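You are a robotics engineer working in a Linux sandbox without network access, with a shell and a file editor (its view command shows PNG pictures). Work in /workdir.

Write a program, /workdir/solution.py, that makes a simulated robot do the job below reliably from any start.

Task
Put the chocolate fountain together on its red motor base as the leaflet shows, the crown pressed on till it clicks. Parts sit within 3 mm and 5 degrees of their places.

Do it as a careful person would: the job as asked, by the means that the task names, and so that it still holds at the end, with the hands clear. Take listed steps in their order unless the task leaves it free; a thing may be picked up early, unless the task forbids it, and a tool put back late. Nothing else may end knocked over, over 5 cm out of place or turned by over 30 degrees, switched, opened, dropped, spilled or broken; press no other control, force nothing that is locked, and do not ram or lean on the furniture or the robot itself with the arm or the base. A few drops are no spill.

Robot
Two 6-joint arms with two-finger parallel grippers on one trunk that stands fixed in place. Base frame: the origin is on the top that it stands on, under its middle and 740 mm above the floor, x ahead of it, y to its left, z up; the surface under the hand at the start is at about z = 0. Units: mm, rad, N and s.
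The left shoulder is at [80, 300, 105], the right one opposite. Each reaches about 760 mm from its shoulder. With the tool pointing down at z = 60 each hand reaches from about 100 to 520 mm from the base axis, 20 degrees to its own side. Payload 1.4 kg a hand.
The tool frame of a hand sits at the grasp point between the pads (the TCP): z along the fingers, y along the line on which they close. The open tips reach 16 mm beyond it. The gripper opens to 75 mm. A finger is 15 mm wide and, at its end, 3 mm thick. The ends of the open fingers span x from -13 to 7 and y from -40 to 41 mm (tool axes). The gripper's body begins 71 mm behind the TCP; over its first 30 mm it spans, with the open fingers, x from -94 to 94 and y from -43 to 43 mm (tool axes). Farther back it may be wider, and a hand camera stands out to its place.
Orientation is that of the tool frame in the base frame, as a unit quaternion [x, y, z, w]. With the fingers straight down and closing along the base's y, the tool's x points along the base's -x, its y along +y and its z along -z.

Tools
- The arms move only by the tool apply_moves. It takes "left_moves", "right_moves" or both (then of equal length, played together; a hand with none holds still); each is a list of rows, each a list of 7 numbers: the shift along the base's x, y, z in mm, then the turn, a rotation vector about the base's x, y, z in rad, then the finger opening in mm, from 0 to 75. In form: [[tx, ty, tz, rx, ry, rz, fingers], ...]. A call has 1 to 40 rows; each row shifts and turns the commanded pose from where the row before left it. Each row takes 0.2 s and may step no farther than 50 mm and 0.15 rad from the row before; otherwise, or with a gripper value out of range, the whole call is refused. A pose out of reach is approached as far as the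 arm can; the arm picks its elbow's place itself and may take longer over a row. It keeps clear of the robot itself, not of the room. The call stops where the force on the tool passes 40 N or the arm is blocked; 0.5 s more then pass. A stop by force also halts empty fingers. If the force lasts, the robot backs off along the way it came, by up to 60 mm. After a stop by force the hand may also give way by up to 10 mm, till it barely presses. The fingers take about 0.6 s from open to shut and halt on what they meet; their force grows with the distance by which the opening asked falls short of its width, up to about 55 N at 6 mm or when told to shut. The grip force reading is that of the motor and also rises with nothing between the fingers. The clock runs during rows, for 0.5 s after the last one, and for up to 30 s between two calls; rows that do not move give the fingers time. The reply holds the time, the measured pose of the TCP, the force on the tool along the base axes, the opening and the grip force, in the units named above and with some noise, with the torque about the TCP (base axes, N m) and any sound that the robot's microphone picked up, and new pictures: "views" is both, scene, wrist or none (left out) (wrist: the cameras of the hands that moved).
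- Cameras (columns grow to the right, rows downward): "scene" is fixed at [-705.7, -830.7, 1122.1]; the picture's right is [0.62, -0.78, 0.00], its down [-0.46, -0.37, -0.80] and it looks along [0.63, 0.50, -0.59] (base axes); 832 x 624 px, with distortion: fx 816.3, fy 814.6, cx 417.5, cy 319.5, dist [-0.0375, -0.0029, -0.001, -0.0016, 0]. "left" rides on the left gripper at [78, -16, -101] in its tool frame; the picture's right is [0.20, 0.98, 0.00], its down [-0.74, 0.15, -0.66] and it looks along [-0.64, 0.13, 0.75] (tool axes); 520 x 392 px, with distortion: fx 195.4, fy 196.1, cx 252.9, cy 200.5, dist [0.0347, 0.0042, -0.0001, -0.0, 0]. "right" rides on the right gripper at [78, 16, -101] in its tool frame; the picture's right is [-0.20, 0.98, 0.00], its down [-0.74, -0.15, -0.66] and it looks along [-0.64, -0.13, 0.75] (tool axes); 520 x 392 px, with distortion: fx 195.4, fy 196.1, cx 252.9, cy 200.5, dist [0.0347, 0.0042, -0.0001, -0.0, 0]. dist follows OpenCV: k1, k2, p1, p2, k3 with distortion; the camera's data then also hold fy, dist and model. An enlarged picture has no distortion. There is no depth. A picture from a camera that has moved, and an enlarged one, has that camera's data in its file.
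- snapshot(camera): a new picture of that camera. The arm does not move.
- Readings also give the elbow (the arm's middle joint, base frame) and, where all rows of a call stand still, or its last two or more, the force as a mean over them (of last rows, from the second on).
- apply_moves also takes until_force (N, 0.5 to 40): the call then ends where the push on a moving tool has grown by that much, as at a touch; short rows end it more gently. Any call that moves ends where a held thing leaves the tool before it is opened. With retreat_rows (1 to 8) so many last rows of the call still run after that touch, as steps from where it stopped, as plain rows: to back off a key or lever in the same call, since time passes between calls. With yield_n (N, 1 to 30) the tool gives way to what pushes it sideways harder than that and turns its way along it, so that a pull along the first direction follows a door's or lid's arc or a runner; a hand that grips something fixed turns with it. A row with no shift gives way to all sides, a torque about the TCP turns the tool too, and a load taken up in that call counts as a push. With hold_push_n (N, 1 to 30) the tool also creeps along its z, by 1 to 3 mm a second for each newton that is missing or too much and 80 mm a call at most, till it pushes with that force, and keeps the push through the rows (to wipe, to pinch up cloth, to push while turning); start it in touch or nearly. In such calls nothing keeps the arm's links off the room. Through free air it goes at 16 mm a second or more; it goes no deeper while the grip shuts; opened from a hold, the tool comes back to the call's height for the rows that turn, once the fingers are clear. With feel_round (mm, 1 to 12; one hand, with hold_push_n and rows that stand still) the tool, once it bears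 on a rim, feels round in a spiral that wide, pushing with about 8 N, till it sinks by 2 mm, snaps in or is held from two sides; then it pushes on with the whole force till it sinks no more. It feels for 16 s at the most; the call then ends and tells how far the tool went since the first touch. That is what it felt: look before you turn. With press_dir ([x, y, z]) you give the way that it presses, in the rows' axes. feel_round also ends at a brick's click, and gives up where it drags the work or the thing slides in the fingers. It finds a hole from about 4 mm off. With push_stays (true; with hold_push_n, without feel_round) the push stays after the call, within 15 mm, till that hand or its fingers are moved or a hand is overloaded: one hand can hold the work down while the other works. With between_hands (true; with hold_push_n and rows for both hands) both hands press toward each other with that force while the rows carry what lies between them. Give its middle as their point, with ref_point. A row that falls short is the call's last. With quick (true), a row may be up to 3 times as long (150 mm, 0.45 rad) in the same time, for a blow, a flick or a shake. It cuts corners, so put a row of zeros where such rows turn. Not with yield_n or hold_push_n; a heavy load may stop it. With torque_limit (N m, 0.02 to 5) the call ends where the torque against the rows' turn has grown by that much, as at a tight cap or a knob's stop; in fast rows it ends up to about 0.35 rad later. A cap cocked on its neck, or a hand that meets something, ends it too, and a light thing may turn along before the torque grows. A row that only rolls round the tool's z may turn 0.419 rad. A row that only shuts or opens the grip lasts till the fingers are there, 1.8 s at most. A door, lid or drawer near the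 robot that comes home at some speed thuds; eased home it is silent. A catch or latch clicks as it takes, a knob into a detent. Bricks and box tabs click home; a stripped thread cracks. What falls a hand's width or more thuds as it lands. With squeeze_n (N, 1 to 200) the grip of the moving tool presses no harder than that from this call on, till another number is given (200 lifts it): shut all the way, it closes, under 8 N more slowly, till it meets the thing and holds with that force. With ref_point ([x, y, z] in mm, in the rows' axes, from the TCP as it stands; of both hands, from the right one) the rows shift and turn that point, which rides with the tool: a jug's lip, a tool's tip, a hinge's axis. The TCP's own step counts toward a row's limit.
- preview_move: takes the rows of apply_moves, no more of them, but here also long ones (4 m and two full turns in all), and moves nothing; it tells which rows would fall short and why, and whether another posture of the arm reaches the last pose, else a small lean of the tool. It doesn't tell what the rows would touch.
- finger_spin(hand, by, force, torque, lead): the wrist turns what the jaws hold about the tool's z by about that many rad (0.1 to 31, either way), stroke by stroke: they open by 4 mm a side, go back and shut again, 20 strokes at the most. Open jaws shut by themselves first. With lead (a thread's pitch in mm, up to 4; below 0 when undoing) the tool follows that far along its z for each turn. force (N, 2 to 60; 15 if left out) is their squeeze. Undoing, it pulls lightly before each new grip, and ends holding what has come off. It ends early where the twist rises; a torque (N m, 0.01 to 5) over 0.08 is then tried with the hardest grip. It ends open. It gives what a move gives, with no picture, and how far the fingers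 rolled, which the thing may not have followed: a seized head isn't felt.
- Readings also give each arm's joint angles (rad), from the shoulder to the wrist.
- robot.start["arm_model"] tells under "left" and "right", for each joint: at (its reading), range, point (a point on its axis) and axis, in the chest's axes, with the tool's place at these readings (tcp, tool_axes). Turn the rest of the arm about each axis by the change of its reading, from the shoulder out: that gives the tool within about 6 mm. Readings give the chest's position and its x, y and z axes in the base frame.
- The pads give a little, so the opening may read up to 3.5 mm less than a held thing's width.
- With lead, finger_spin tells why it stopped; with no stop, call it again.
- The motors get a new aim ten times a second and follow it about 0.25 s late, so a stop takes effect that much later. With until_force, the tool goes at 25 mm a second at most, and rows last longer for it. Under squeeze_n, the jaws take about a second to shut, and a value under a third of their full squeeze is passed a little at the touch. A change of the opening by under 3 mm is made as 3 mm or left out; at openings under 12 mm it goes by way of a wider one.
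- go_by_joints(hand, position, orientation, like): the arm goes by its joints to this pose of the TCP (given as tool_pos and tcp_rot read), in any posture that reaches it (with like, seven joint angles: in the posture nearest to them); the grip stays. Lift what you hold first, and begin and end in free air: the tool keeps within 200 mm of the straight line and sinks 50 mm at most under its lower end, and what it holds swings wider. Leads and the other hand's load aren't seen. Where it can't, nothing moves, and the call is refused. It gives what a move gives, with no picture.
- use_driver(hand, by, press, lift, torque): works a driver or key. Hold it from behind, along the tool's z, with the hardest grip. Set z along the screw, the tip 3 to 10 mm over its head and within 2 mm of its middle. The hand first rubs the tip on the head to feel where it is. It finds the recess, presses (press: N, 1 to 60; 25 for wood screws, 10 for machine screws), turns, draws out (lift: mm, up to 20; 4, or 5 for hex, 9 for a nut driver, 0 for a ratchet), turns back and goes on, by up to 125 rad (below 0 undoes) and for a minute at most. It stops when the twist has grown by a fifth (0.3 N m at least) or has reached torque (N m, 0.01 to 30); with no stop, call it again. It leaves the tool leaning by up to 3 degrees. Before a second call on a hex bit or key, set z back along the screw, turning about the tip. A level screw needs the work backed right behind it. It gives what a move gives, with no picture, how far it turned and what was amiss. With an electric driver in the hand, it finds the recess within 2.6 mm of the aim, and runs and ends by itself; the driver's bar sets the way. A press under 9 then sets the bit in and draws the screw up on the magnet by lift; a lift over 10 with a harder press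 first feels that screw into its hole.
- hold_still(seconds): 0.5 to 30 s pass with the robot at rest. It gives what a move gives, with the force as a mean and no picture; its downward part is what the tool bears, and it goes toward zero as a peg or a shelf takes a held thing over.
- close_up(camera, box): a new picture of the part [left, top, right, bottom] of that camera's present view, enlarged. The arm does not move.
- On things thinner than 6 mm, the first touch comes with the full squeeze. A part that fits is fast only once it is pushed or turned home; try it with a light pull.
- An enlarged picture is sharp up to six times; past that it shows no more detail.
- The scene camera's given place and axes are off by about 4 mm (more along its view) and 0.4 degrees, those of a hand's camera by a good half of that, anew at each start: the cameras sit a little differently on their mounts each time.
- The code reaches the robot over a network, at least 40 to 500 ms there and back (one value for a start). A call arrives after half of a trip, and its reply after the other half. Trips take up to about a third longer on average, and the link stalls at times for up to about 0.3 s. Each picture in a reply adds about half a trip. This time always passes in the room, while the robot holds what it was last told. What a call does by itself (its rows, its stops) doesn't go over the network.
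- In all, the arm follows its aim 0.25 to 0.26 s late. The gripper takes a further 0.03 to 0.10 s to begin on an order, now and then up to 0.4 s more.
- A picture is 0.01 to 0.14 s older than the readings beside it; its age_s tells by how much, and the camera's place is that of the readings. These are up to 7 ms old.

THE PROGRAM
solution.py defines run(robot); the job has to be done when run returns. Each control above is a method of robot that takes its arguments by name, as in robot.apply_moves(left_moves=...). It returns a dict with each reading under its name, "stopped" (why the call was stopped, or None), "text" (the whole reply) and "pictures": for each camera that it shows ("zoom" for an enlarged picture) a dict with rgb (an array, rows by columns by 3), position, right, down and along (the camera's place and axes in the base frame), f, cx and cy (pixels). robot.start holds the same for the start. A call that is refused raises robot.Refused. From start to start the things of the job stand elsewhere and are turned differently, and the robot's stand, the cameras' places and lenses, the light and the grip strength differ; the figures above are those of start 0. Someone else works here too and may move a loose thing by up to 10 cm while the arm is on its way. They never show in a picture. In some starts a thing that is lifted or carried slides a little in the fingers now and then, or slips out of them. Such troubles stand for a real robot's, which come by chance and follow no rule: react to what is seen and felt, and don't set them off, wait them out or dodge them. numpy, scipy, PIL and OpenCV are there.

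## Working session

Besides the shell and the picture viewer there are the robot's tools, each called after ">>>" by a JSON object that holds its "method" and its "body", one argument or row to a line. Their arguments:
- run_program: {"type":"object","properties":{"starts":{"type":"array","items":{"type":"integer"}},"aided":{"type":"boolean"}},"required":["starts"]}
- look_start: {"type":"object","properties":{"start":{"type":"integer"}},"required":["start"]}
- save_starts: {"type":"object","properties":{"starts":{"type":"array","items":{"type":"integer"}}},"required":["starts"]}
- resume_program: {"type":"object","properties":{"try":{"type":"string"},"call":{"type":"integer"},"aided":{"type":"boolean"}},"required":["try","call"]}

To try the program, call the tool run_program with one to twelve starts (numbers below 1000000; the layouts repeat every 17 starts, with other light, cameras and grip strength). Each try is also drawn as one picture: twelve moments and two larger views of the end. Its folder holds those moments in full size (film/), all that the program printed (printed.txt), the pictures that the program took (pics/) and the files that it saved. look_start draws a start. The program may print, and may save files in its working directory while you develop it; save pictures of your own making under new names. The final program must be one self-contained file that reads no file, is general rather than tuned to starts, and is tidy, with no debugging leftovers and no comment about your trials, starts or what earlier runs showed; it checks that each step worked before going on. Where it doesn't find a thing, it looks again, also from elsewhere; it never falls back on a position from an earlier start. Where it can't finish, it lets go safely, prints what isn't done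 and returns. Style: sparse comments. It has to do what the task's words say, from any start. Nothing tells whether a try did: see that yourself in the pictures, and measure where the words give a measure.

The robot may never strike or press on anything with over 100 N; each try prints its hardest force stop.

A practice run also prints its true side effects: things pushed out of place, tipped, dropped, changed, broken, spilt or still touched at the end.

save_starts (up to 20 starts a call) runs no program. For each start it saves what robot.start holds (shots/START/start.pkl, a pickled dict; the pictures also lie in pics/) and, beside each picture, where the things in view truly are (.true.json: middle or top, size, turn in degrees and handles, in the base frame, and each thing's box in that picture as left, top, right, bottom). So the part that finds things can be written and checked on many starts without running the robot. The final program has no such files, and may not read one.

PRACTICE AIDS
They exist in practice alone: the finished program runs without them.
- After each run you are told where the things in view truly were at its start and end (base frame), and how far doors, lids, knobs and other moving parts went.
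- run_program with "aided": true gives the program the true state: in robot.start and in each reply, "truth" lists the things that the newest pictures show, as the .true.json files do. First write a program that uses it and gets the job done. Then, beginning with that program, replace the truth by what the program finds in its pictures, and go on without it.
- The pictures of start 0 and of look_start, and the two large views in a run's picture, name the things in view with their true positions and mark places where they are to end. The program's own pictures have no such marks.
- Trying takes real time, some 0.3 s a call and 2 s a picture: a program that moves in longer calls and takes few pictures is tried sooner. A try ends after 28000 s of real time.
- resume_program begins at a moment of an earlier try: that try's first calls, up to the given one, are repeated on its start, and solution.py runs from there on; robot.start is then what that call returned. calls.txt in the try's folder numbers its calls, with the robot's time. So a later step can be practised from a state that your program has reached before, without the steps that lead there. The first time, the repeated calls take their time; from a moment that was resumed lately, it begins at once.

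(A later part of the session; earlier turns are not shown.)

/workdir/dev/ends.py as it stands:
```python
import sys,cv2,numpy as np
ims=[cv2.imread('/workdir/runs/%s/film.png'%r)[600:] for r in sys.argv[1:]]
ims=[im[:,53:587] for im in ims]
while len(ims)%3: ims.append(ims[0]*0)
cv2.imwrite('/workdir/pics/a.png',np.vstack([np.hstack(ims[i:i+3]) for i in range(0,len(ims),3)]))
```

View /workdir/pics/a.png

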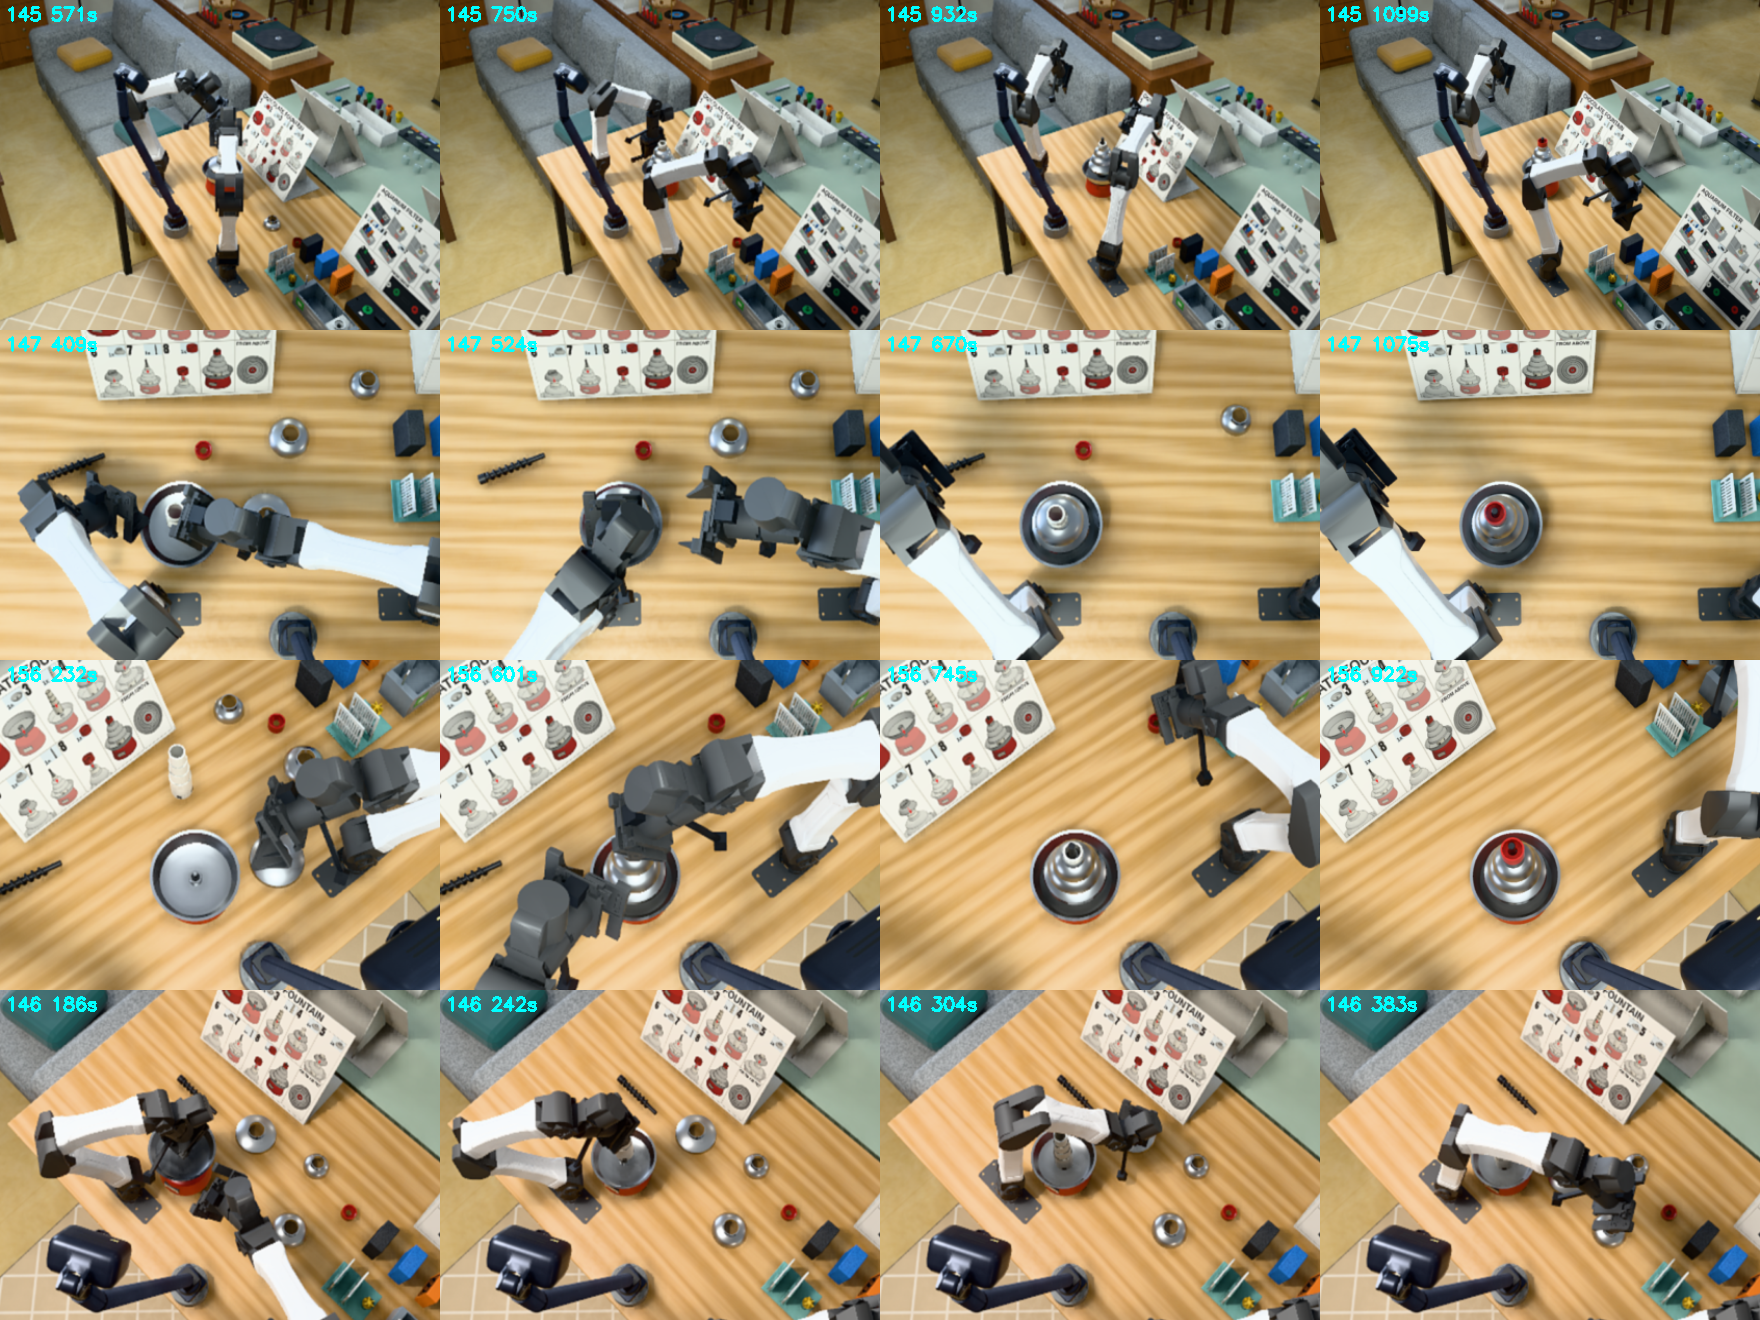

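>>> {"method": "run_program", "body": {
  "starts": [157,158,159,160,161,162,163,164,165,166,167,168]
}}

```text
start 157: the program ran to its end; ended at 730 s after 575 calls; force stops 0; side effects: none; picture: runs/068_start157/film.png
truly, at the start (base frame, mm): fountain motor base middle [275.0, 188.0, 51.0], turned 153.0 degrees; fountain basin middle [326.0, 415.0, 19.0], turned -5.0 degrees; fountain tower middle [434.0, 88.0, 77.0], turned -167.0 degrees; large fountain tier middle [239.0, -90.0, 17.0], turned -128.0 degrees; medium fountain tier middle [281.0, -264.0, 17.0], turned -144.0 degrees; small fountain tier middle [510.0, -248.0, 17.0], turned -8.0 degrees; fountain auger middle [457.0, 321.0, 11.0], turned 0.0 degrees; fountain crown middle [396.0, -87.0, 10.0], turned 130.0 degrees; black filter foam middle [425.0, -385.0, 45.0], turned -90.0 degrees; filter grid middle [285.0, -366.0, 50.0], turned -90.0 degrees; filter grid middle [285.0, -411.0, 50.0], turned -90.0 degrees; drip stand middle [285.0, -415.0, 13.0], turned -90.0 degrees; blue filter foam middle [425.0, -475.0, 45.0], turned -90.0 degrees; filter impeller middle [285.0, -459.0, 27.0], turned -90.0 degrees; chocolate fountain leaflet middle [596.0, 136.0, 133.0], turned -94.0 degrees; carbon cartridge middle [425.0, -560.0, 45.0], turned -90.0 degrees
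truly, at the end (base frame, mm): fountain motor base middle [275.0, 188.0, 51.0], turned 153.0 degrees; fountain basin middle [275.0, 187.0, 85.0], turned -45.0 degrees; fountain tower middle [276.0, 187.0, 146.0], turned -148.0 degrees; large fountain tier middle [275.0, 187.0, 130.0], turned -81.0 degrees; medium fountain tier middle [276.0, 188.0, 162.0], turned -104.0 degrees; small fountain tier middle [276.0, 187.0, 192.0], turned 42.0 degrees; fountain auger middle [275.0, 188.0, 168.0], turned 1.0 degrees; fountain crown middle [276.0, 187.0, 224.0], turned 140.0 degrees; filter grid middle [285.0, -411.0, 50.0], turned -90.0 degrees; filter grid middle [285.0, -366.0, 50.0], turned -90.0 degrees; filter impeller middle [285.0, -459.0, 27.0], turned -90.0 degrees; drip stand middle [285.0, -415.0, 13.0], turned -90.0 degrees; blue filter foam middle [425.0, -475.0, 45.0], turned -90.0 degrees; black filter foam middle [425.0, -385.0, 45.0], turned -90.0 degrees; carbon cartridge middle [425.0, -560.0, 45.0], turned -90.0 degrees; filter case middle [285.0, -640.0, 60.0], turned -90.0 degrees
The fountain is put together and its crown has clicked.

start 158: the program ran to its end; ended at 1381 s after 823 calls; force stops 0; side effects: none; picture: runs/068_start158/film.png
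truly, at the start (base frame, mm): fountain motor base middle [297.0, 206.0, 51.0], turned -19.0 degrees; fountain basin middle [306.0, 479.0, 19.0], turned -27.0 degrees; fountain tower middle [422.0, 65.0, 77.0], turned 73.0 degrees; large fountain tier middle [234.0, 14.0, 17.0], turned 58.0 degrees; medium fountain tier middle [200.0, -166.0, 17.0], turned 164.0 degrees; small fountain tier middle [487.0, -64.0, 17.0], turned -21.0 degrees; fountain auger middle [464.0, 394.0, 11.0], turned -11.0 degrees; fountain crown middle [477.0, 146.0, 10.0], turned 0.0 degrees; black filter foam middle [425.0, -285.0, 45.0], turned -90.0 degrees; blue filter foam middle [425.0, -375.0, 45.0], turned -90.0 degrees; filter grid middle [285.0, -311.0, 50.0], turned -90.0 degrees; filter grid middle [285.0, -266.0, 50.0], turned -90.0 degrees; filter impeller middle [285.0, -359.0, 27.0], turned -90.0 degrees; drip stand middle [285.0, -315.0, 13.0], turned -90.0 degrees; carbon cartridge middle [425.0, -460.0, 45.0], turned -90.0 degrees; chocolate fountain leaflet middle [633.0, 261.0, 133.0], turned -90.0 degrees
truly, at the end (base frame, mm): fountain motor base middle [297.0, 206.0, 51.0], turned -19.0 degrees; fountain basin middle [297.0, 206.0, 85.0], turned -97.0 degrees; fountain tower middle [297.0, 206.0, 146.0], turned 63.0 degrees; large fountain tier middle [297.0, 206.0, 130.0], turned 61.0 degrees; medium fountain tier middle [298.0, 205.0, 162.0], turned -141.0 degrees; small fountain tier middle [298.0, 205.0, 192.0], turned -1.0 degrees; fountain auger middle [297.0, 206.0, 168.0], turned -21.0 degrees; fountain crown middle [297.0, 206.0, 224.0], turned 135.0 degrees; filter case middle [285.0, -540.0, 60.0], turned -90.0 degrees; filter impeller middle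 [285.0, -359.0, 27.0], turned -90.0 degrees; filter grid middle [285.0, -311.0, 50.0], turned -90.0 degrees; carbon cartridge middle [425.0, -460.0, 45.0], turned -90.0 degrees; filter grid middle [285.0, -266.0, 50.0], turned -90.0 degrees; blue filter foam middle [425.0, -375.0, 45.0], turned -90.0 degrees; drip stand middle [285.0, -315.0, 13.0], turned -90.0 degrees; black filter foam middle [425.0, -285.0, 45.0], turned -90.0 degrees
Trying the large tier again, because the large tier slipped in the fingers.
Trying the crown again, because the crown is nowhere to be seen.
Trying the crown again, because no hand can get at the crown.
Trying the crown again, because no hand can get at the crown.
Trying the crown again, because no hand can get at the crown.
Trying the crown again, because no hand can get at the crown.
Trying the crown again, because the crown slipped in the fingers.
Trying the crown again, because the crown has turned over.
The fountain is put together and its crown has clicked.

start 159: the program ran to its end; ended at 954 s after 578 calls; force stops 0; side effects: none; picture: runs/068_start159/film.png
truly, at the start (base frame, mm): fountain motor base middle [320.0, 220.0, 51.0], turned -90.0 degrees; fountain basin middle [296.0, 444.0, 19.0], turned 92.0 degrees; fountain tower middle [456.0, 123.0, 77.0], turned -121.0 degrees; large fountain tier middle [106.0, 137.0, 17.0], turned 159.0 degrees; medium fountain tier middle [213.0, -97.0, 17.0], turned -169.0 degrees; small fountain tier middle [453.0, -23.0, 17.0], turned -135.0 degrees; fountain auger middle [489.0, 395.0, 11.0], turned 3.0 degrees; fountain crown middle [287.0, 15.0, 10.0], turned -1.0 degrees; black filter foam middle [425.0, -285.0, 45.0], turned -90.0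 degrees; blue filter foam middle [425.0, -375.0, 45.0], turned -90.0 degrees; filter grid middle [285.0, -311.0, 50.0], turned -90.0 degrees; filter grid middle [285.0, -266.0, 50.0], turned -90.0 degrees; filter impeller middle [285.0, -359.0, 27.0], turned -90.0 degrees; drip stand middle [285.0, -315.0, 13.0], turned -90.0 degrees; carbon cartridge middle [425.0, -460.0, 45.0], turned -90.0 degrees; chocolate fountain leaflet middle [633.0, 257.0, 133.0], turned -88.0 degrees
truly, at the end (base frame, mm): fountain motor base middle [320.0, 220.0, 51.0], turned -90.0 degrees; fountain basin middle [319.0, 220.0, 85.0], turned 63.0 degrees; fountain tower middle [320.0, 221.0, 146.0], turned -122.0 degrees; large fountain tier middle [321.0, 221.0, 130.0], turned 169.0 degrees; medium fountain tier middle [320.0, 220.0, 162.0], turned -114.0 degrees; small fountain tier middle [320.0, 221.0, 192.0], turned -104.0 degrees; fountain auger middle [320.0, 219.0, 168.0], turned -14.0 degrees; fountain crown middle [320.0, 221.0, 224.0], turned 40.0 degrees; filter case middle [285.0, -540.0, 60.0], turned -90.0 degrees; filter impeller middle [285.0, -359.0, 27.0], turned -90.0 degrees; filter grid middle [285.0, -311.0, 50.0], turned -90.0 degrees; carbon cartridge middle [425.0, -460.0, 45.0], turned -90.0 degrees; filter grid middle [285.0, -266.0, 50.0], turned -90.0 degrees; blue filter foam middle [425.0, -375.0, 45.0], turned -90.0 degrees; drip stand middle [285.0, -315.0, 13.0], turned -90.0 degrees; black filter foam middle [425.0, -285.0, 45.0], turned -90.0 degrees
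Trying the basin again, because the basin is not where it should be.
The fountain is put together and its crown has clicked.

start 160: the program ran to its end; ended at 802 s after 488 calls; force stops 0; side effects: none; picture: runs/068_start160/film.png
truly, at the start (base frame, mm): fountain motor base middle [320.0, -100.0, 51.0], turned -92.0 degrees; fountain basin middle [220.0, 108.0, 19.0], turned 25.0 degrees; fountain tower middle [302.0, -410.0, 77.0], turned -2.0 degrees; large fountain tier middle [377.0, -266.0, 17.0], turned 7.0 degrees; medium fountain tier middle [216.0, -299.0, 17.0], turned -5.0 degrees; small fountain tier middle [561.0, -336.0, 17.0], turned -58.0 degrees; fountain auger middle [455.0, 131.0, 11.0], turned 1.0 degrees; fountain crown middle [467.0, -135.0, 10.0], turned 13.0 degrees; filter grid middle [285.0, -566.0, 50.0], turned -90.0 degrees; black filter foam middle [425.0, -585.0, 45.0], turned -90.0 degrees; chocolate fountain leaflet middle [618.0, -23.0, 133.0], turned -87.0 degrees; drip stand middle [285.0, -615.0, 13.0], turned -90.0 degrees; blue filter foam middle [425.0, -675.0, 45.0], turned -90.0 degrees
truly, at the end (base frame, mm): fountain motor base middle [320.0, -100.0, 51.0], turned -92.0 degrees; fountain basin middle [320.0, -101.0, 85.0], turned -5.0 degrees; fountain tower middle [320.0, -100.0, 146.0], turned 68.0 degrees; large fountain tier middle [321.0, -100.0, 130.0], turned -1.0 degrees; medium fountain tier middle [321.0, -100.0, 162.0], turned 5.0 degrees; small fountain tier middle [320.0, -101.0, 192.0], turned -16.0 degrees; fountain auger middle [320.0, -99.0, 168.0], turned -53.0 degrees; fountain crown middle [320.0, -100.0, 224.0], turned -27.0 degrees; filter grid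 middle [285.0, -566.0, 50.0], turned -90.0 degrees; filter grid middle [285.0, -611.0, 50.0], turned -90.0 degrees; drip stand middle [285.0, -615.0, 13.0], turned -90.0 degrees; black filter foam middle [425.0, -585.0, 45.0], turned -90.0 degrees; filter impeller middle [285.0, -659.0, 27.0], turned -90.0 degrees; blue filter foam middle [425.0, -675.0, 45.0], turned -90.0 degrees; carbon cartridge middle [425.0, -760.0, 45.0], turned -90.0 degrees
The fountain is put together and its crown has clicked.

start 161: the program ran to its end; ended at 768 s after 509 calls; force stops 0; side effects: none; picture: runs/068_start161/film.png
truly, at the start (base frame, mm): fountain motor base middle [379.0, 229.0, 51.0], turned -86.0 degrees; fountain basin middle [278.0, 442.0, 19.0], turned -151.0 degrees; fountain tower middle [206.0, 162.0, 77.0], turned 111.0 degrees; large fountain tier middle [181.0, 22.0, 17.0], turned -34.0 degrees; medium fountain tier middle [129.0, -151.0, 17.0], turned 90.0 degrees; small fountain tier middle [359.0, -43.0, 17.0], turned -21.0 degrees; fountain auger middle [448.0, 413.0, 11.0], turned -6.0 degrees; fountain crown middle [390.0, -187.0, 10.0], turned 118.0 degrees; black filter foam middle [425.0, -285.0, 45.0], turned -90.0 degrees; blue filter foam middle [425.0, -375.0, 45.0], turned -90.0 degrees; filter grid middle [285.0, -311.0, 50.0], turned -90.0 degrees; filter grid middle [285.0, -266.0, 50.0], turned -90.0 degrees; filter impeller middle [285.0, -359.0, 27.0], turned -90.0 degrees; drip stand middle [285.0, -315.0, 13.0], turned -90.0 degrees; carbon cartridge middle [425.0, -460.0, 45.0], turned -90.0 degrees; chocolate fountain leaflet middle [632.0, 166.0, 133.0], turned -89.0 degrees
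truly, at the end (base frame, mm): fountain motor base middle [379.0, 229.0, 51.0], turned -86.0 degrees; fountain basin middle [379.0, 229.0, 85.0], turned 150.0 degrees; fountain tower middle [379.0, 228.0, 146.0], turned 121.0 degrees; large fountain tier middle [380.0, 228.0, 130.0], turned 7.0 degrees; medium fountain tier middle [380.0, 228.0, 162.0], turned 170.0 degrees; small fountain tier middle [379.0, 228.0, 192.0], turned 20.0 degrees; fountain auger middle [379.0, 229.0, 168.0], turned 8.0 degrees; fountain crown middle [379.0, 228.0, 224.0], turned 167.0 degrees; filter impeller middle [285.0, -359.0, 27.0], turned -90.0 degrees; filter case middle [285.0, -540.0, 60.0], turned -90.0 degrees; filter grid middle [285.0, -311.0, 50.0], turned -90.0 degrees; carbon cartridge middle [425.0, -460.0, 45.0], turned -90.0 degrees; filter grid middle [285.0, -266.0, 50.0], turned -90.0 degrees; blue filter foam middle [425.0, -375.0, 45.0], turned -90.0 degrees; drip stand middle [285.0, -315.0, 13.0], turned -90.0 degrees; black filter foam middle [425.0, -285.0, 45.0], turned -90.0 degrees
The fountain is put together and its crown has clicked.

start 162: the program ran to its end; ended at 1091 s after 628 calls; force stops 0; side effects: none; picture: runs/068_start162/film.png
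truly, at the start (base frame, mm): fountain motor base middle [289.0, 127.0, 51.0], turned 166.0 degrees; fountain basin middle [249.0, 360.0, 19.0], turned 79.0 degrees; fountain tower middle [121.0, 86.0, 77.0], turned 8.0 degrees; large fountain tier middle [140.0, -55.0, 17.0], turned 100.0 degrees; medium fountain tier middle [198.0, -225.0, 17.0], turned 111.0 degrees; small fountain tier middle [348.0, -170.0, 17.0], turned -166.0 degrees; fountain auger middle [413.0, 319.0, 11.0], turned -4.0 degrees; fountain crown middle [372.0, -308.0, 10.0], turned -169.0 degrees; black filter foam middle [375.0, -385.0, 45.0], turned -90.0 degrees; filter grid middle [235.0, -366.0, 50.0], turned -90.0 degrees; blue filter foam middle [375.0, -475.0, 45.0], turned -90.0 degrees; filter grid middle [235.0, -411.0, 50.0], turned -90.0 degrees; drip stand middle [235.0, -415.0, 13.0], turned -90.0 degrees; chocolate fountain leaflet middle [567.0, 121.0, 133.0], turned -92.0 degrees; filter impeller middle [235.0, -459.0, 27.0], turned -90.0 degrees; carbon cartridge middle [375.0, -560.0, 45.0], turned -90.0 degrees
truly, at the end (base frame, mm): fountain basin middle [289.0, 127.0, 85.0], turned -1.0 degrees; fountain tower middle [288.0, 126.0, 146.0], turned -14.0 degrees; large fountain tier middle [289.0, 126.0, 130.0], turned 150.0 degrees; medium fountain tier middle [288.0, 126.0, 162.0], turned 151.0 degrees; small fountain tier middle [288.0, 127.0, 192.0], turned -135.0 degrees; fountain auger middle [289.0, 127.0, 168.0], turned -21.0 degrees; fountain crown middle [288.0, 126.0, 224.0], turned -61.0 degrees; filter grid middle [235.0, -411.0, 50.0], turned -90.0 degrees; filter grid middle [235.0, -366.0, 50.0], turned -90.0 degrees; filter impeller middle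 [235.0, -459.0, 27.0], turned -90.0 degrees; blue filter foam middle [375.0, -475.0, 45.0], turned -90.0 degrees; black filter foam middle [375.0, -385.0, 45.0], turned -90.0 degrees; drip stand middle [235.0, -415.0, 13.0], turned -90.0 degrees; carbon cartridge middle [375.0, -560.0, 45.0], turned -90.0 degrees; filter case middle [235.0, -640.0, 60.0], turned -90.0 degrees; filter lid middle [375.0, -755.0, 28.0], turned -90.0 degrees
Trying the tower again, because the tower slipped in the fingers.
Trying the auger again, because the auger would not go on its pin.
The fountain is put together and its crown has clicked.

start 163: the program ran to its end; ended at 876 s after 578 calls; force stops 0; side effects: none; picture: runs/068_start163/film.png
truly, at the start (base frame, mm): fountain motor base middle [209.0, 227.0, 51.0], turned -77.0 degrees; fountain basin middle [243.0, 477.0, 19.0], turned -93.0 degrees; fountain tower middle [175.0, -124.0, 77.0], turned -3.0 degrees; large fountain tier middle [428.0, 160.0, 17.0], turned 7.0 degrees; medium fountain tier middle [292.0, -92.0, 17.0], turned 94.0 degrees; small fountain tier middle [478.0, -29.0, 17.0], turned 109.0 degrees; fountain auger middle [392.0, 364.0, 11.0], turned -2.0 degrees; fountain crown middle [438.0, -179.0, 10.0], turned 62.0 degrees; black filter foam middle [425.0, -285.0, 45.0], turned -90.0 degrees; blue filter foam middle [425.0, -375.0, 45.0], turned -90.0 degrees; filter grid middle [285.0, -311.0, 50.0], turned -90.0 degrees; filter grid middle [285.0, -266.0, 50.0], turned -90.0 degrees; filter impeller middle [285.0, -359.0, 27.0], turned -90.0 degrees; drip stand middle [285.0, -315.0, 13.0], turned -90.0 degrees; carbon cartridge middle [425.0, -460.0, 45.0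], turned -90.0 degrees; chocolate fountain leaflet middle [636.0, 291.0, 133.0], turned -89.0 degrees
truly, at the end (base frame, mm): fountain basin middle [209.0, 228.0, 85.0], turned -133.0 degrees; fountain tower middle [209.0, 227.0, 146.0], turned 67.0 degrees; large fountain tier middle [209.0, 227.0, 130.0], turned -10.0 degrees; medium fountain tier middle [209.0, 227.0, 162.0], turned 123.0 degrees; small fountain tier middle [209.0, 227.0, 192.0], turned 120.0 degrees; fountain auger middle [209.0, 227.0, 168.0], turned 94.0 degrees; fountain crown middle [209.0, 227.0, 224.0], turned 92.0 degrees; filter case middle [285.0, -540.0, 60.0], turned -90.0 degrees; filter impeller middle [285.0, -359.0, 27.0], turned -90.0 degrees; filter grid middle [285.0, -311.0, 50.0], turned -90.0 degrees; carbon cartridge middle [425.0, -460.0, 45.0], turned -90.0 degrees; filter grid middle [285.0, -266.0, 50.0], turned -90.0 degrees; blue filter foam middle [425.0, -375.0, 45.0], turned -90.0 degrees; drip stand middle [285.0, -315.0, 13.0], turned -90.0 degrees; black filter foam middle [425.0, -285.0, 45.0], turned -90.0 degrees; filter lid middle [425.0, -655.0, 28.0], turned -90.0 degrees
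Trying the large tier again, because the large tier is not where it should be.
The fountain is put together and its crown has clicked.

start 164: the program ran to its end; ended at 1201 s after 686 calls; force stops 0; side effects: none; picture: runs/068_start164/film.png
truly, at the start (base frame, mm): fountain motor base middle [229.0, 237.0, 51.0], turned -37.0 degrees; fountain basin middle [157.0, 478.0, 19.0], turned -122.0 degrees; fountain tower middle [417.0, 96.0, 77.0], turned -101.0 degrees; large fountain tier middle [249.0, 49.0, 17.0], turned -93.0 degrees; medium fountain tier middle [436.0, -14.0, 17.0], turned 64.0 degrees; small fountain tier middle [561.0, -205.0, 17.0], turned 123.0 degrees; fountain auger middle [374.0, 497.0, 11.0], turned 20.0 degrees; fountain crown middle [407.0, 190.0, 10.0], turned -117.0 degrees; black filter foam middle [425.0, -285.0, 45.0], turned -90.0 degrees; blue filter foam middle [425.0, -375.0, 45.0], turned -90.0 degrees; filter grid middle [285.0, -311.0, 50.0], turned -90.0 degrees; filter grid middle [285.0, -266.0, 50.0], turned -90.0 degrees; filter impeller middle [285.0, -359.0, 27.0], turned -90.0 degrees; drip stand middle [285.0, -315.0, 13.0], turned -90.0 degrees; carbon cartridge middle [425.0, -460.0, 45.0], turned -90.0 degrees; chocolate fountain leaflet middle [633.0, 234.0, 133.0], turned -89.0 degrees
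truly, at the end (base frame, mm): fountain basin middle [228.0, 236.0, 85.0], turned 148.0 degrees; fountain tower middle [228.0, 236.0, 146.0], turned -80.0 degrees; large fountain tier middle [227.0, 236.0, 130.0], turned -84.0 degrees; medium fountain tier middle [227.0, 236.0, 162.0], turned 65.0 degrees; small fountain tier middle [227.0, 236.0, 192.0], turned -178.0 degrees; fountain auger middle [228.0, 236.0, 168.0], turned 85.0 degrees; fountain crown middle [228.0, 236.0, 224.0], turned 173.0 degrees; filter impeller middle [285.0, -359.0, 27.0], turned -90.0 degrees; filter case middle [285.0, -540.0, 60.0], turned -90.0 degrees; filter grid middle [285.0, -311.0, 50.0], turned -90.0 degrees; carbon cartridge middle [425.0, -460.0, 45.0], turned -90.0 degrees; filter grid middle [285.0, -266.0, 50.0], turned -90.0 degrees; blue filter foam middle [425.0, -375.0, 45.0], turned -90.0 degrees; drip stand middle [285.0, -315.0, 13.0], turned -90.0 degrees; black filter foam middle [425.0, -285.0, 45.0], turned -90.0 degrees; filter lid middle [425.0, -655.0, 28.0], turned -90.0 degrees
Trying the medium tier again, because the medium tier is not where it should be.
Trying the crown again, because the crown would not go on.
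The fountain is put together and its crown has clicked.

start 165: the program ran to its end; ended at 814 s after 800 calls; force stops 0; side effects: none; picture: runs/068_start165/film.png
truly, at the start (base frame, mm): fountain motor base middle [320.0, 123.0, 51.0], turned 3.0 degrees; fountain basin middle [215.0, 364.0, 19.0], turned -97.0 degrees; fountain tower middle [393.0, -181.0, 77.0], turned 27.0 degrees; large fountain tier middle [157.0, 29.0, 17.0], turned -83.0 degrees; medium fountain tier middle [92.0, -132.0, 17.0], turned -128.0 degrees; small fountain tier middle [327.0, -91.0, 17.0], turned 86.0 degrees; fountain auger middle [459.0, 350.0, 11.0], turned -25.0 degrees; fountain crown middle [430.0, -42.0, 10.0], turned 27.0 degrees; black filter foam middle [425.0, -385.0, 45.0], turned -90.0 degrees; filter grid middle [285.0, -366.0, 50.0], turned -90.0 degrees; filter grid middle [285.0, -411.0, 50.0], turned -90.0 degrees; drip stand middle [285.0, -415.0, 13.0], turned -90.0 degrees; blue filter foam middle [425.0, -475.0, 45.0], turned -90.0 degrees; filter impeller middle [285.0, -459.0, 27.0], turned -90.0 degrees; chocolate fountain leaflet middle [635.0, 175.0, 133.0], turned -87.0 degrees; carbon cartridge middle [425.0, -560.0, 45.0], turned -90.0 degrees
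truly, at the end (base frame, mm): fountain motor base middle [320.0, 123.0, 51.0], turned 3.0 degrees; fountain basin middle [321.0, 123.0, 85.0], turned 162.0 degrees; fountain tower middle [321.0, 123.0, 146.0], turned 66.0 degrees; large fountain tier middle [321.0, 123.0, 130.0], turned -74.0 degrees; small fountain tier middle [321.0, 123.0, 192.0], turned 92.0 degrees; fountain auger middle [320.0, 124.0, 168.0], turned -22.0 degrees; fountain crown middle [321.0, 123.0, 224.0], turned -12.0 degrees; filter grid middle [285.0, -411.0, 50.0], turned -90.0 degrees; filter grid middle [285.0, -366.0, 50.0], turned -90.0 degrees; filter impeller middle [285.0, -459.0, 27.0], turned -90.0 degrees; drip stand middle [285.0, -415.0, 13.0], turned -90.0 degrees; blue filter foam middle [425.0, -475.0, 45.0], turned -90.0 degrees; black filter foam middle [425.0, -385.0, 45.0], turned -90.0 degrees; carbon cartridge middle [425.0, -560.0, 45.0], turned -90.0 degrees; filter case middle [285.0, -640.0, 60.0], turned -90.0 degrees
Trying the small tier again, because the small tier would not go on.
The fountain is put together and its crown has clicked.

start 166: the program ran to its end; ended at 862 s after 663 calls; force stops 0; side effects: none; picture: runs/068_start166/film.png
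truly, at the start (base frame, mm): fountain motor base middle [327.0, -187.0, 51.0], turned -89.0 degrees; fountain basin middle [221.0, 128.0, 19.0], turned 169.0 degrees; fountain tower middle [202.0, -37.0, 77.0], turned 54.0 degrees; large fountain tier middle [60.0, -134.0, 17.0], turned -8.0 degrees; medium fountain tier middle [219.0, -345.0, 17.0], turned -177.0 degrees; small fountain tier middle [398.0, -359.0, 17.0], turned -19.0 degrees; fountain auger middle [393.0, 111.0, 11.0], turned -4.0 degrees; fountain crown middle [291.0, -469.0, 10.0], turned -148.0 degrees; black filter foam middle [325.0, -535.0, 45.0], turned -90.0 degrees; chocolate fountain leaflet middle [533.0, -55.0, 133.0], turned -90.0 degrees; filter grid middle [185.0, -516.0, 50.0], turned -90.0 degrees; blue filter foam middle [325.0, -625.0, 45.0], turned -90.0 degrees; filter grid middle [185.0, -561.0, 50.0], turned -90.0 degrees; drip stand middle [185.0, -565.0, 13.0], turned -90.0 degrees; filter impeller middle [185.0, -609.0, 27.0], turned -90.0 degrees; carbon cartridge middle [325.0, -710.0, 45.0], turned -90.0 degrees
truly, at the end (base frame, mm): fountain motor base middle [327.0, -187.0, 51.0], turned -89.0 degrees; fountain basin middle [327.0, -187.0, 85.0], turned 129.0 degrees; fountain tower middle [328.0, -188.0, 146.0], turned 13.0 degrees; large fountain tier middle [327.0, -188.0, 130.0], turned -18.0 degrees; medium fountain tier middle [327.0, -188.0, 162.0], turned -104.0 degrees; small fountain tier middle [328.0, -188.0, 192.0], turned 1.0 degrees; fountain auger middle [327.0, -188.0, 168.0], turned -54.0 degrees; fountain crown middle [328.0, -188.0, 224.0], turned 60.0 degrees; filter grid middle [185.0, -516.0, 50.0], turned -90.0 degrees; black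 filter foam middle [325.0, -535.0, 45.0], turned -90.0 degrees; filter grid middle [185.0, -561.0, 50.0], turned -90.0 degrees; blue filter foam middle [325.0, -625.0, 45.0], turned -90.0 degrees; drip stand middle [185.0, -565.0, 13.0], turned -90.0 degrees; filter impeller middle [185.0, -609.0, 27.0], turned -90.0 degrees; carbon cartridge middle [325.0, -710.0, 45.0], turned -90.0 degrees
The fountain is put together and its crown has clicked.

start 167: the program ran to its end; ended at 911 s after 753 calls; force stops 0; side effects: none; picture: runs/068_start167/film.png
truly, at the start (base frame, mm): fountain motor base middle [239.0, 235.0, 51.0], turned -157.0 degrees; fountain basin middle [196.0, 520.0, 19.0], turned -5.0 degrees; fountain tower middle [455.0, 302.0, 77.0], turned -162.0 degrees; large fountain tier middle [182.0, 18.0, 17.0], turned -27.0 degrees; medium fountain tier middle [431.0, 54.0, 17.0], turned -161.0 degrees; small fountain tier middle [384.0, -72.0, 17.0], turned -80.0 degrees; fountain auger middle [360.0, 516.0, 11.0], turned 3.0 degrees; fountain crown middle [502.0, -72.0, 10.0], turned -101.0 degrees; black filter foam middle [425.0, -285.0, 45.0], turned -90.0 degrees; blue filter foam middle [425.0, -375.0, 45.0], turned -90.0 degrees; filter grid middle [285.0, -311.0, 50.0], turned -90.0 degrees; filter grid middle [285.0, -266.0, 50.0], turned -90.0 degrees; filter impeller middle [285.0, -359.0, 27.0], turned -90.0 degrees; drip stand middle [285.0, -315.0, 13.0], turned -90.0 degrees; carbon cartridge middle [425.0, -460.0, 45.0], turned -90.0 degrees; chocolate fountain leaflet middle [625.0, 193.0, 133.0], turned -90.0 degrees
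truly, at the end (base frame, mm): fountain motor base middle [239.0, 235.0, 51.0], turned -157.0 degrees; fountain basin middle [238.0, 235.0, 85.0], turned -68.0 degrees; fountain tower middle [238.0, 234.0, 146.0], turned -134.0 degrees; large fountain tier middle [239.0, 234.0, 130.0], turned 24.0 degrees; medium fountain tier middle [238.0, 234.0, 162.0], turned -160.0 degrees; small fountain tier middle [238.0, 234.0, 192.0], turned -50.0 degrees; fountain auger middle [239.0, 235.0, 168.0], turned 85.0 degrees; fountain crown middle [238.0, 234.0, 224.0], turned -83.0 degrees; filter case middle [285.0, -540.0, 60.0], turned -90.0 degrees; filter impeller middle [285.0, -359.0, 27.0], turned -90.0 degrees; filter grid middle [285.0, -311.0, 50.0], turned -90.0 degrees; carbon cartridge middle [425.0, -460.0, 45.0], turned -90.0 degrees; blue filter foam middle [425.0, -375.0, 45.0], turned -90.0 degrees; filter grid middle [285.0, -266.0, 50.0], turned -90.0 degrees; drip stand middle [285.0, -315.0, 13.0], turned -90.0 degrees; black filter foam middle [425.0, -285.0, 45.0], turned -90.0 degrees
Trying the auger again, because the auger would not go on its pin.
Trying the crown again, because the crown would not go on.
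The fountain is put together and its crown has clicked.

start 168: the program ran to its end; ended at 798 s after 534 calls; force stops 0; side effects: none; picture: runs/068_start168/film.png
truly, at the start (base frame, mm): fountain motor base middle [328.0, 142.0, 51.0], turned -76.0 degrees; fountain basin middle [277.0, 362.0, 19.0], turned 103.0 degrees; fountain tower middle [442.0, 3.0, 77.0], turned -48.0 degrees; large fountain tier middle [154.0, -14.0, 17.0], turned 88.0 degrees; medium fountain tier middle [251.0, -170.0, 17.0], turned 167.0 degrees; small fountain tier middle [462.0, -131.0, 17.0], turned -113.0 degrees; fountain auger middle [482.0, 209.0, 11.0], turned -9.0 degrees; black filter foam middle [425.0, -385.0, 45.0], turned -90.0 degrees; filter grid middle [285.0, -366.0, 50.0], turned -90.0 degrees; filter grid middle [285.0, -411.0, 50.0], turned -90.0 degrees; drip stand middle [285.0, -415.0, 13.0], turned -90.0 degrees; blue filter foam middle [425.0, -475.0, 45.0], turned -90.0 degrees; filter impeller middle [285.0, -459.0, 27.0], turned -90.0 degrees; carbon cartridge middle [425.0, -560.0, 45.0], turned -90.0 degrees; chocolate fountain leaflet middle [631.0, 95.0, 133.0], turned -88.0 degrees; filter case middle [285.0, -640.0, 60.0], turned -90.0 degrees
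truly, at the end (base frame, mm): fountain motor base middle [328.0, 142.0, 51.0], turned -76.0 degrees; fountain basin middle [327.0, 142.0, 85.0], turned 32.0 degrees; fountain tower middle [328.0, 142.0, 146.0], turned -27.0 degrees; large fountain tier middle [329.0, 142.0, 130.0], turned 128.0 degrees; medium fountain tier middle [328.0, 142.0, 162.0], turned -152.0 degrees; small fountain tier middle [328.0, 143.0, 192.0], turned -92.0 degrees; fountain auger middle [328.0, 142.0, 168.0], turned -13.0 degrees; fountain crown middle [328.0, 142.0, 224.0], turned -42.0 degrees; filter grid middle [285.0, -411.0, 50.0], turned -90.0 degrees; filter impeller middle [285.0, -459.0, 27.0], turned -90.0 degrees; drip stand middle [285.0, -415.0, 13.0], turned -90.0 degrees; blue filter foam middle [425.0, -475.0, 45.0], turned -90.0 degrees; black filter foam middle [425.0, -385.0, 45.0], turned -90.0 degrees; carbon cartridge middle [425.0, -560.0, 45.0], turned -90.0 degrees; filter case middle [285.0, -640.0, 60.0], turned -90.0 degrees; filter lid middle [425.0, -755.0, 28.0], turned -90.0 degrees
The fountain is put together and its crown has clicked.
```

```bash
cd /workdir && cmp solution.py dev/bak/solution_066.py && echo same && wc solution.py && python -m py_compile solution.py && echo compiles; grep -nE "open\(|np\.load|pickle|imread|imwrite|truth|\.save\(" solution.py; ls runs | tail -30; python dev/ends.py 068_start165 068_start158; ls runs/068_start165 runs/068_start165/film; cat runs/068_start165/printed.txt; echo ----; cat runs/068_start158/printed.txt
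```

```text
same
 1990 12260 98031 solution.py
compiles
652:    """One arm: what its readings mean in truth, and how to steer its sticky joints."""
062_start142
062_start143
062_start144
065_start137
066_start132
066_start137
067_start145
067_start146
067_start147
067_start148
067_start149
067_start150
067_start151
067_start152
067_start153
067_start154
067_start155
067_start156
068_start157
068_start158
068_start159
068_start160
068_start161
068_start162
068_start163
068_start164
068_start165
068_start166
068_start167
068_start168
runs/068_start165:
calls.txt
film
film.png
pics
printed.txt
solution.py

runs/068_start165/film:
00_0s.png
01_80s.png
02_114s.png
03_148s.png
04_192s.png
05_243s.png
06_302s.png
07_373s.png
08_462s.png
09_547s.png
10_681s.png
11_814s.png
Trying the small tier again, because the small tier would not go on.
The fountain is put together and its crown has clicked.
----
Trying the large tier again, because the large tier slipped in the fingers.
Trying the crown again, because the crown is nowhere to be seen.
Trying the crown again, because no hand can get at the crown.
Trying the crown again, because no hand can get at the crown.
Trying the crown again, because no hand can get at the crown.
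Trying the crown again, because no hand can get at the crown.
Trying the crown again, because the crown slipped in the fingers.
Trying the crown again, because the crown has turned over.
The fountain is put together and its crown has clicked.
```

View /workdir/runs/068_start165/film.png

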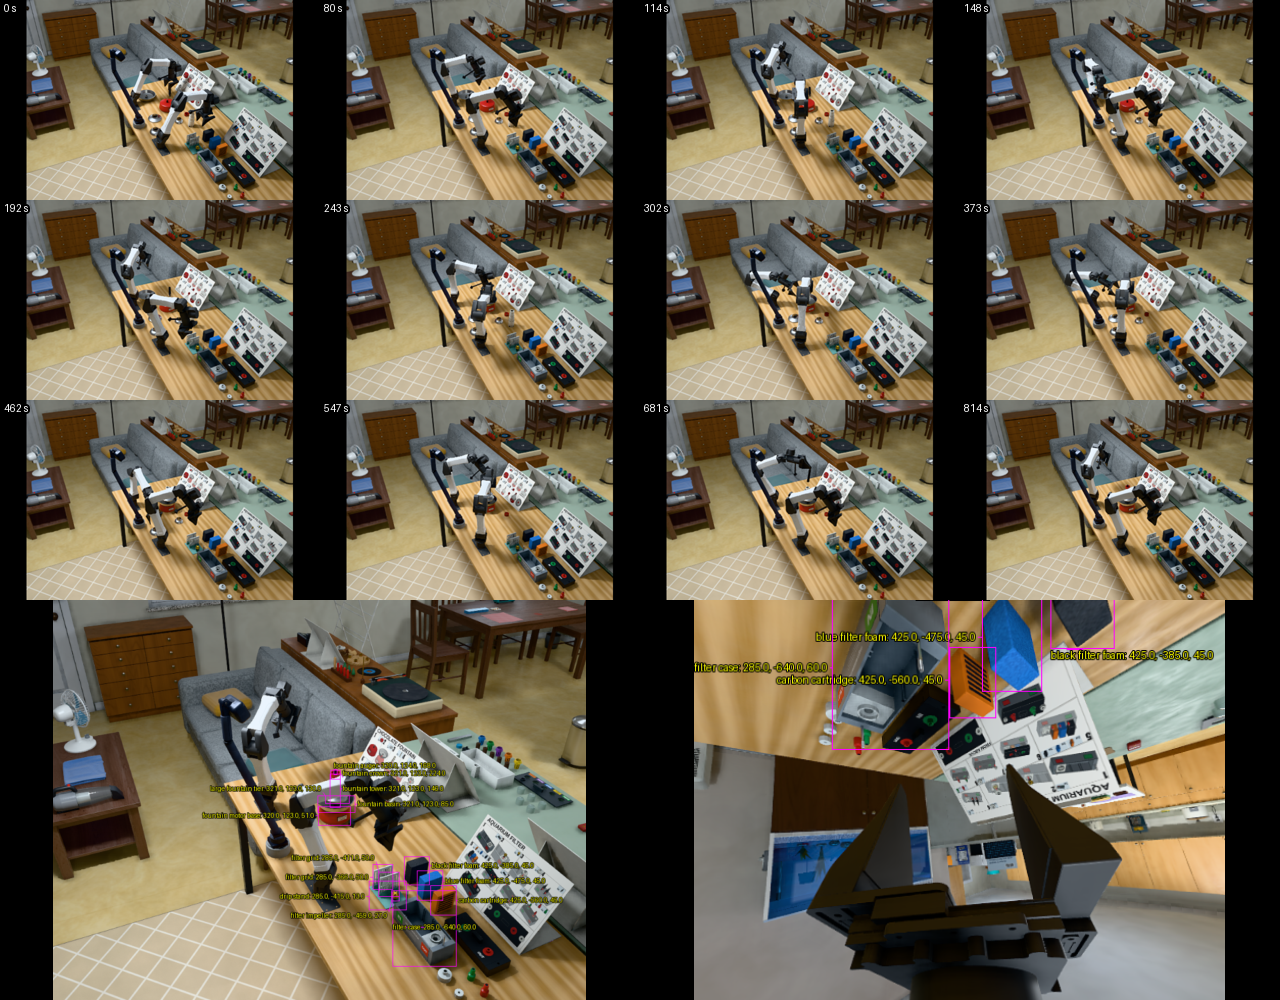

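View /workdir/runs/068_start158/film.png

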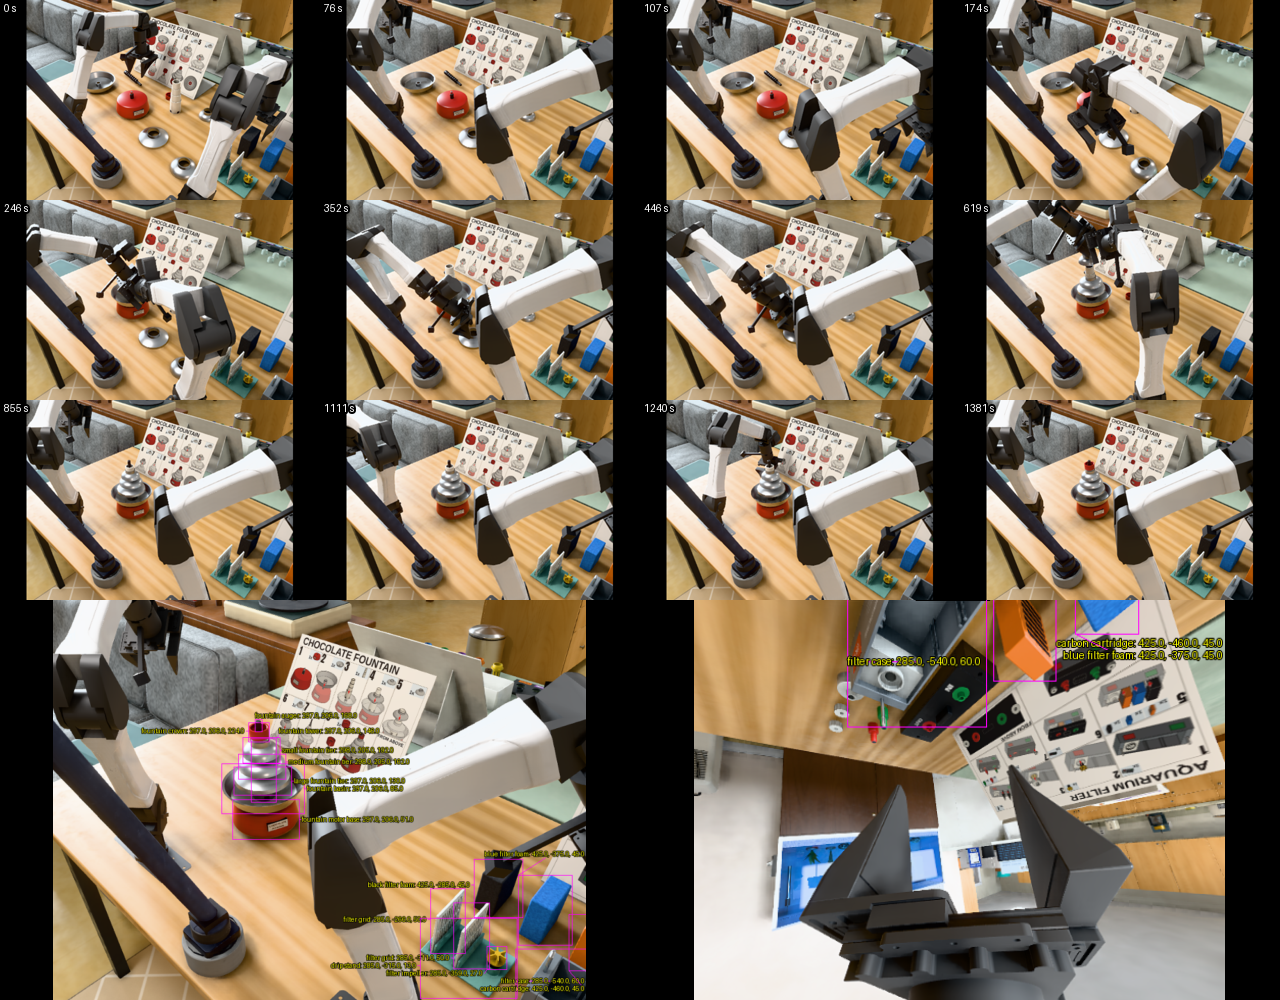

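View /workdir/pics/a.png

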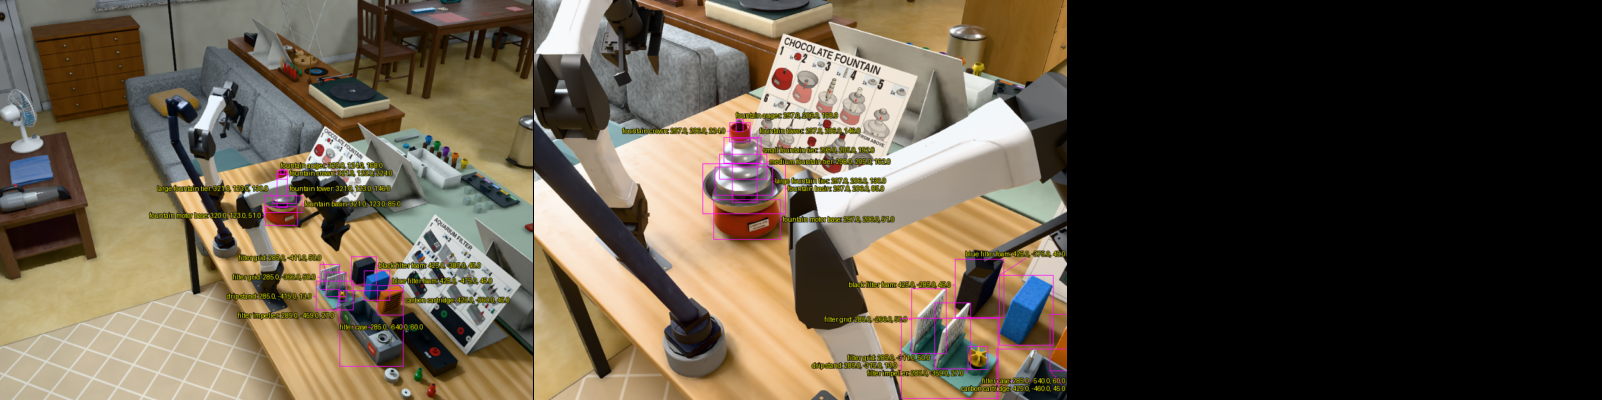

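```bash
cd /workdir && ls runs/068_start165/pics | grep png | tail -40; tail -25 runs/068_start165/calls.txt | cut -c1-200
```

```text
773_zoom.png
774_zoom.png
775_zoom.png
776_zoom.png
777_zoom.png
778_zoom.png
783_zoom.png
785_zoom.png
787_zoom.png
789_zoom.png
793_zoom.png
796_zoom.png
797_zoom.png
798_zoom.png
799_zoom.png
800_zoom.png
801_zoom.png
803_zoom.png
804_zoom.png
805_zoom.png
807_zoom.png
808_zoom.png
809_zoom.png
811_zoom.png
812_zoom.png
813_zoom.png
814_zoom.png
815_zoom.png
816_zoom.png
818_zoom.png
819_zoom.png
820_zoom.png
822_zoom.png
823_zoom.png
824_zoom.png
835_zoom.png
836_zoom.png
837_zoom.png
838_zoom.png
839_zoom.png
776 786.5 s close_up
777 787.5 s apply_moves
778 787.6 s close_up
779 788.0 s close_up
780 788.3 s close_up
781 789.5 s apply_moves
782 789.6 s close_up
783 789.8 s close_up
784 790.0 s close_up
785 791.0 s apply_moves
786 792.0 s apply_moves
787 793.2 s apply_moves
788 794.3 s apply_moves
789 795.5 s apply_moves
790 796.7 s apply_moves
791 798.1 s apply_moves
792 799.2 s apply_moves
793 801.2 s apply_moves
794 801.3 s close_up
795 801.4 s close_up
796 801.8 s close_up
797 802.0 s close_up
798 802.1 s close_up
799 808.2 s apply_moves
800 814.4 s apply_moves
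```

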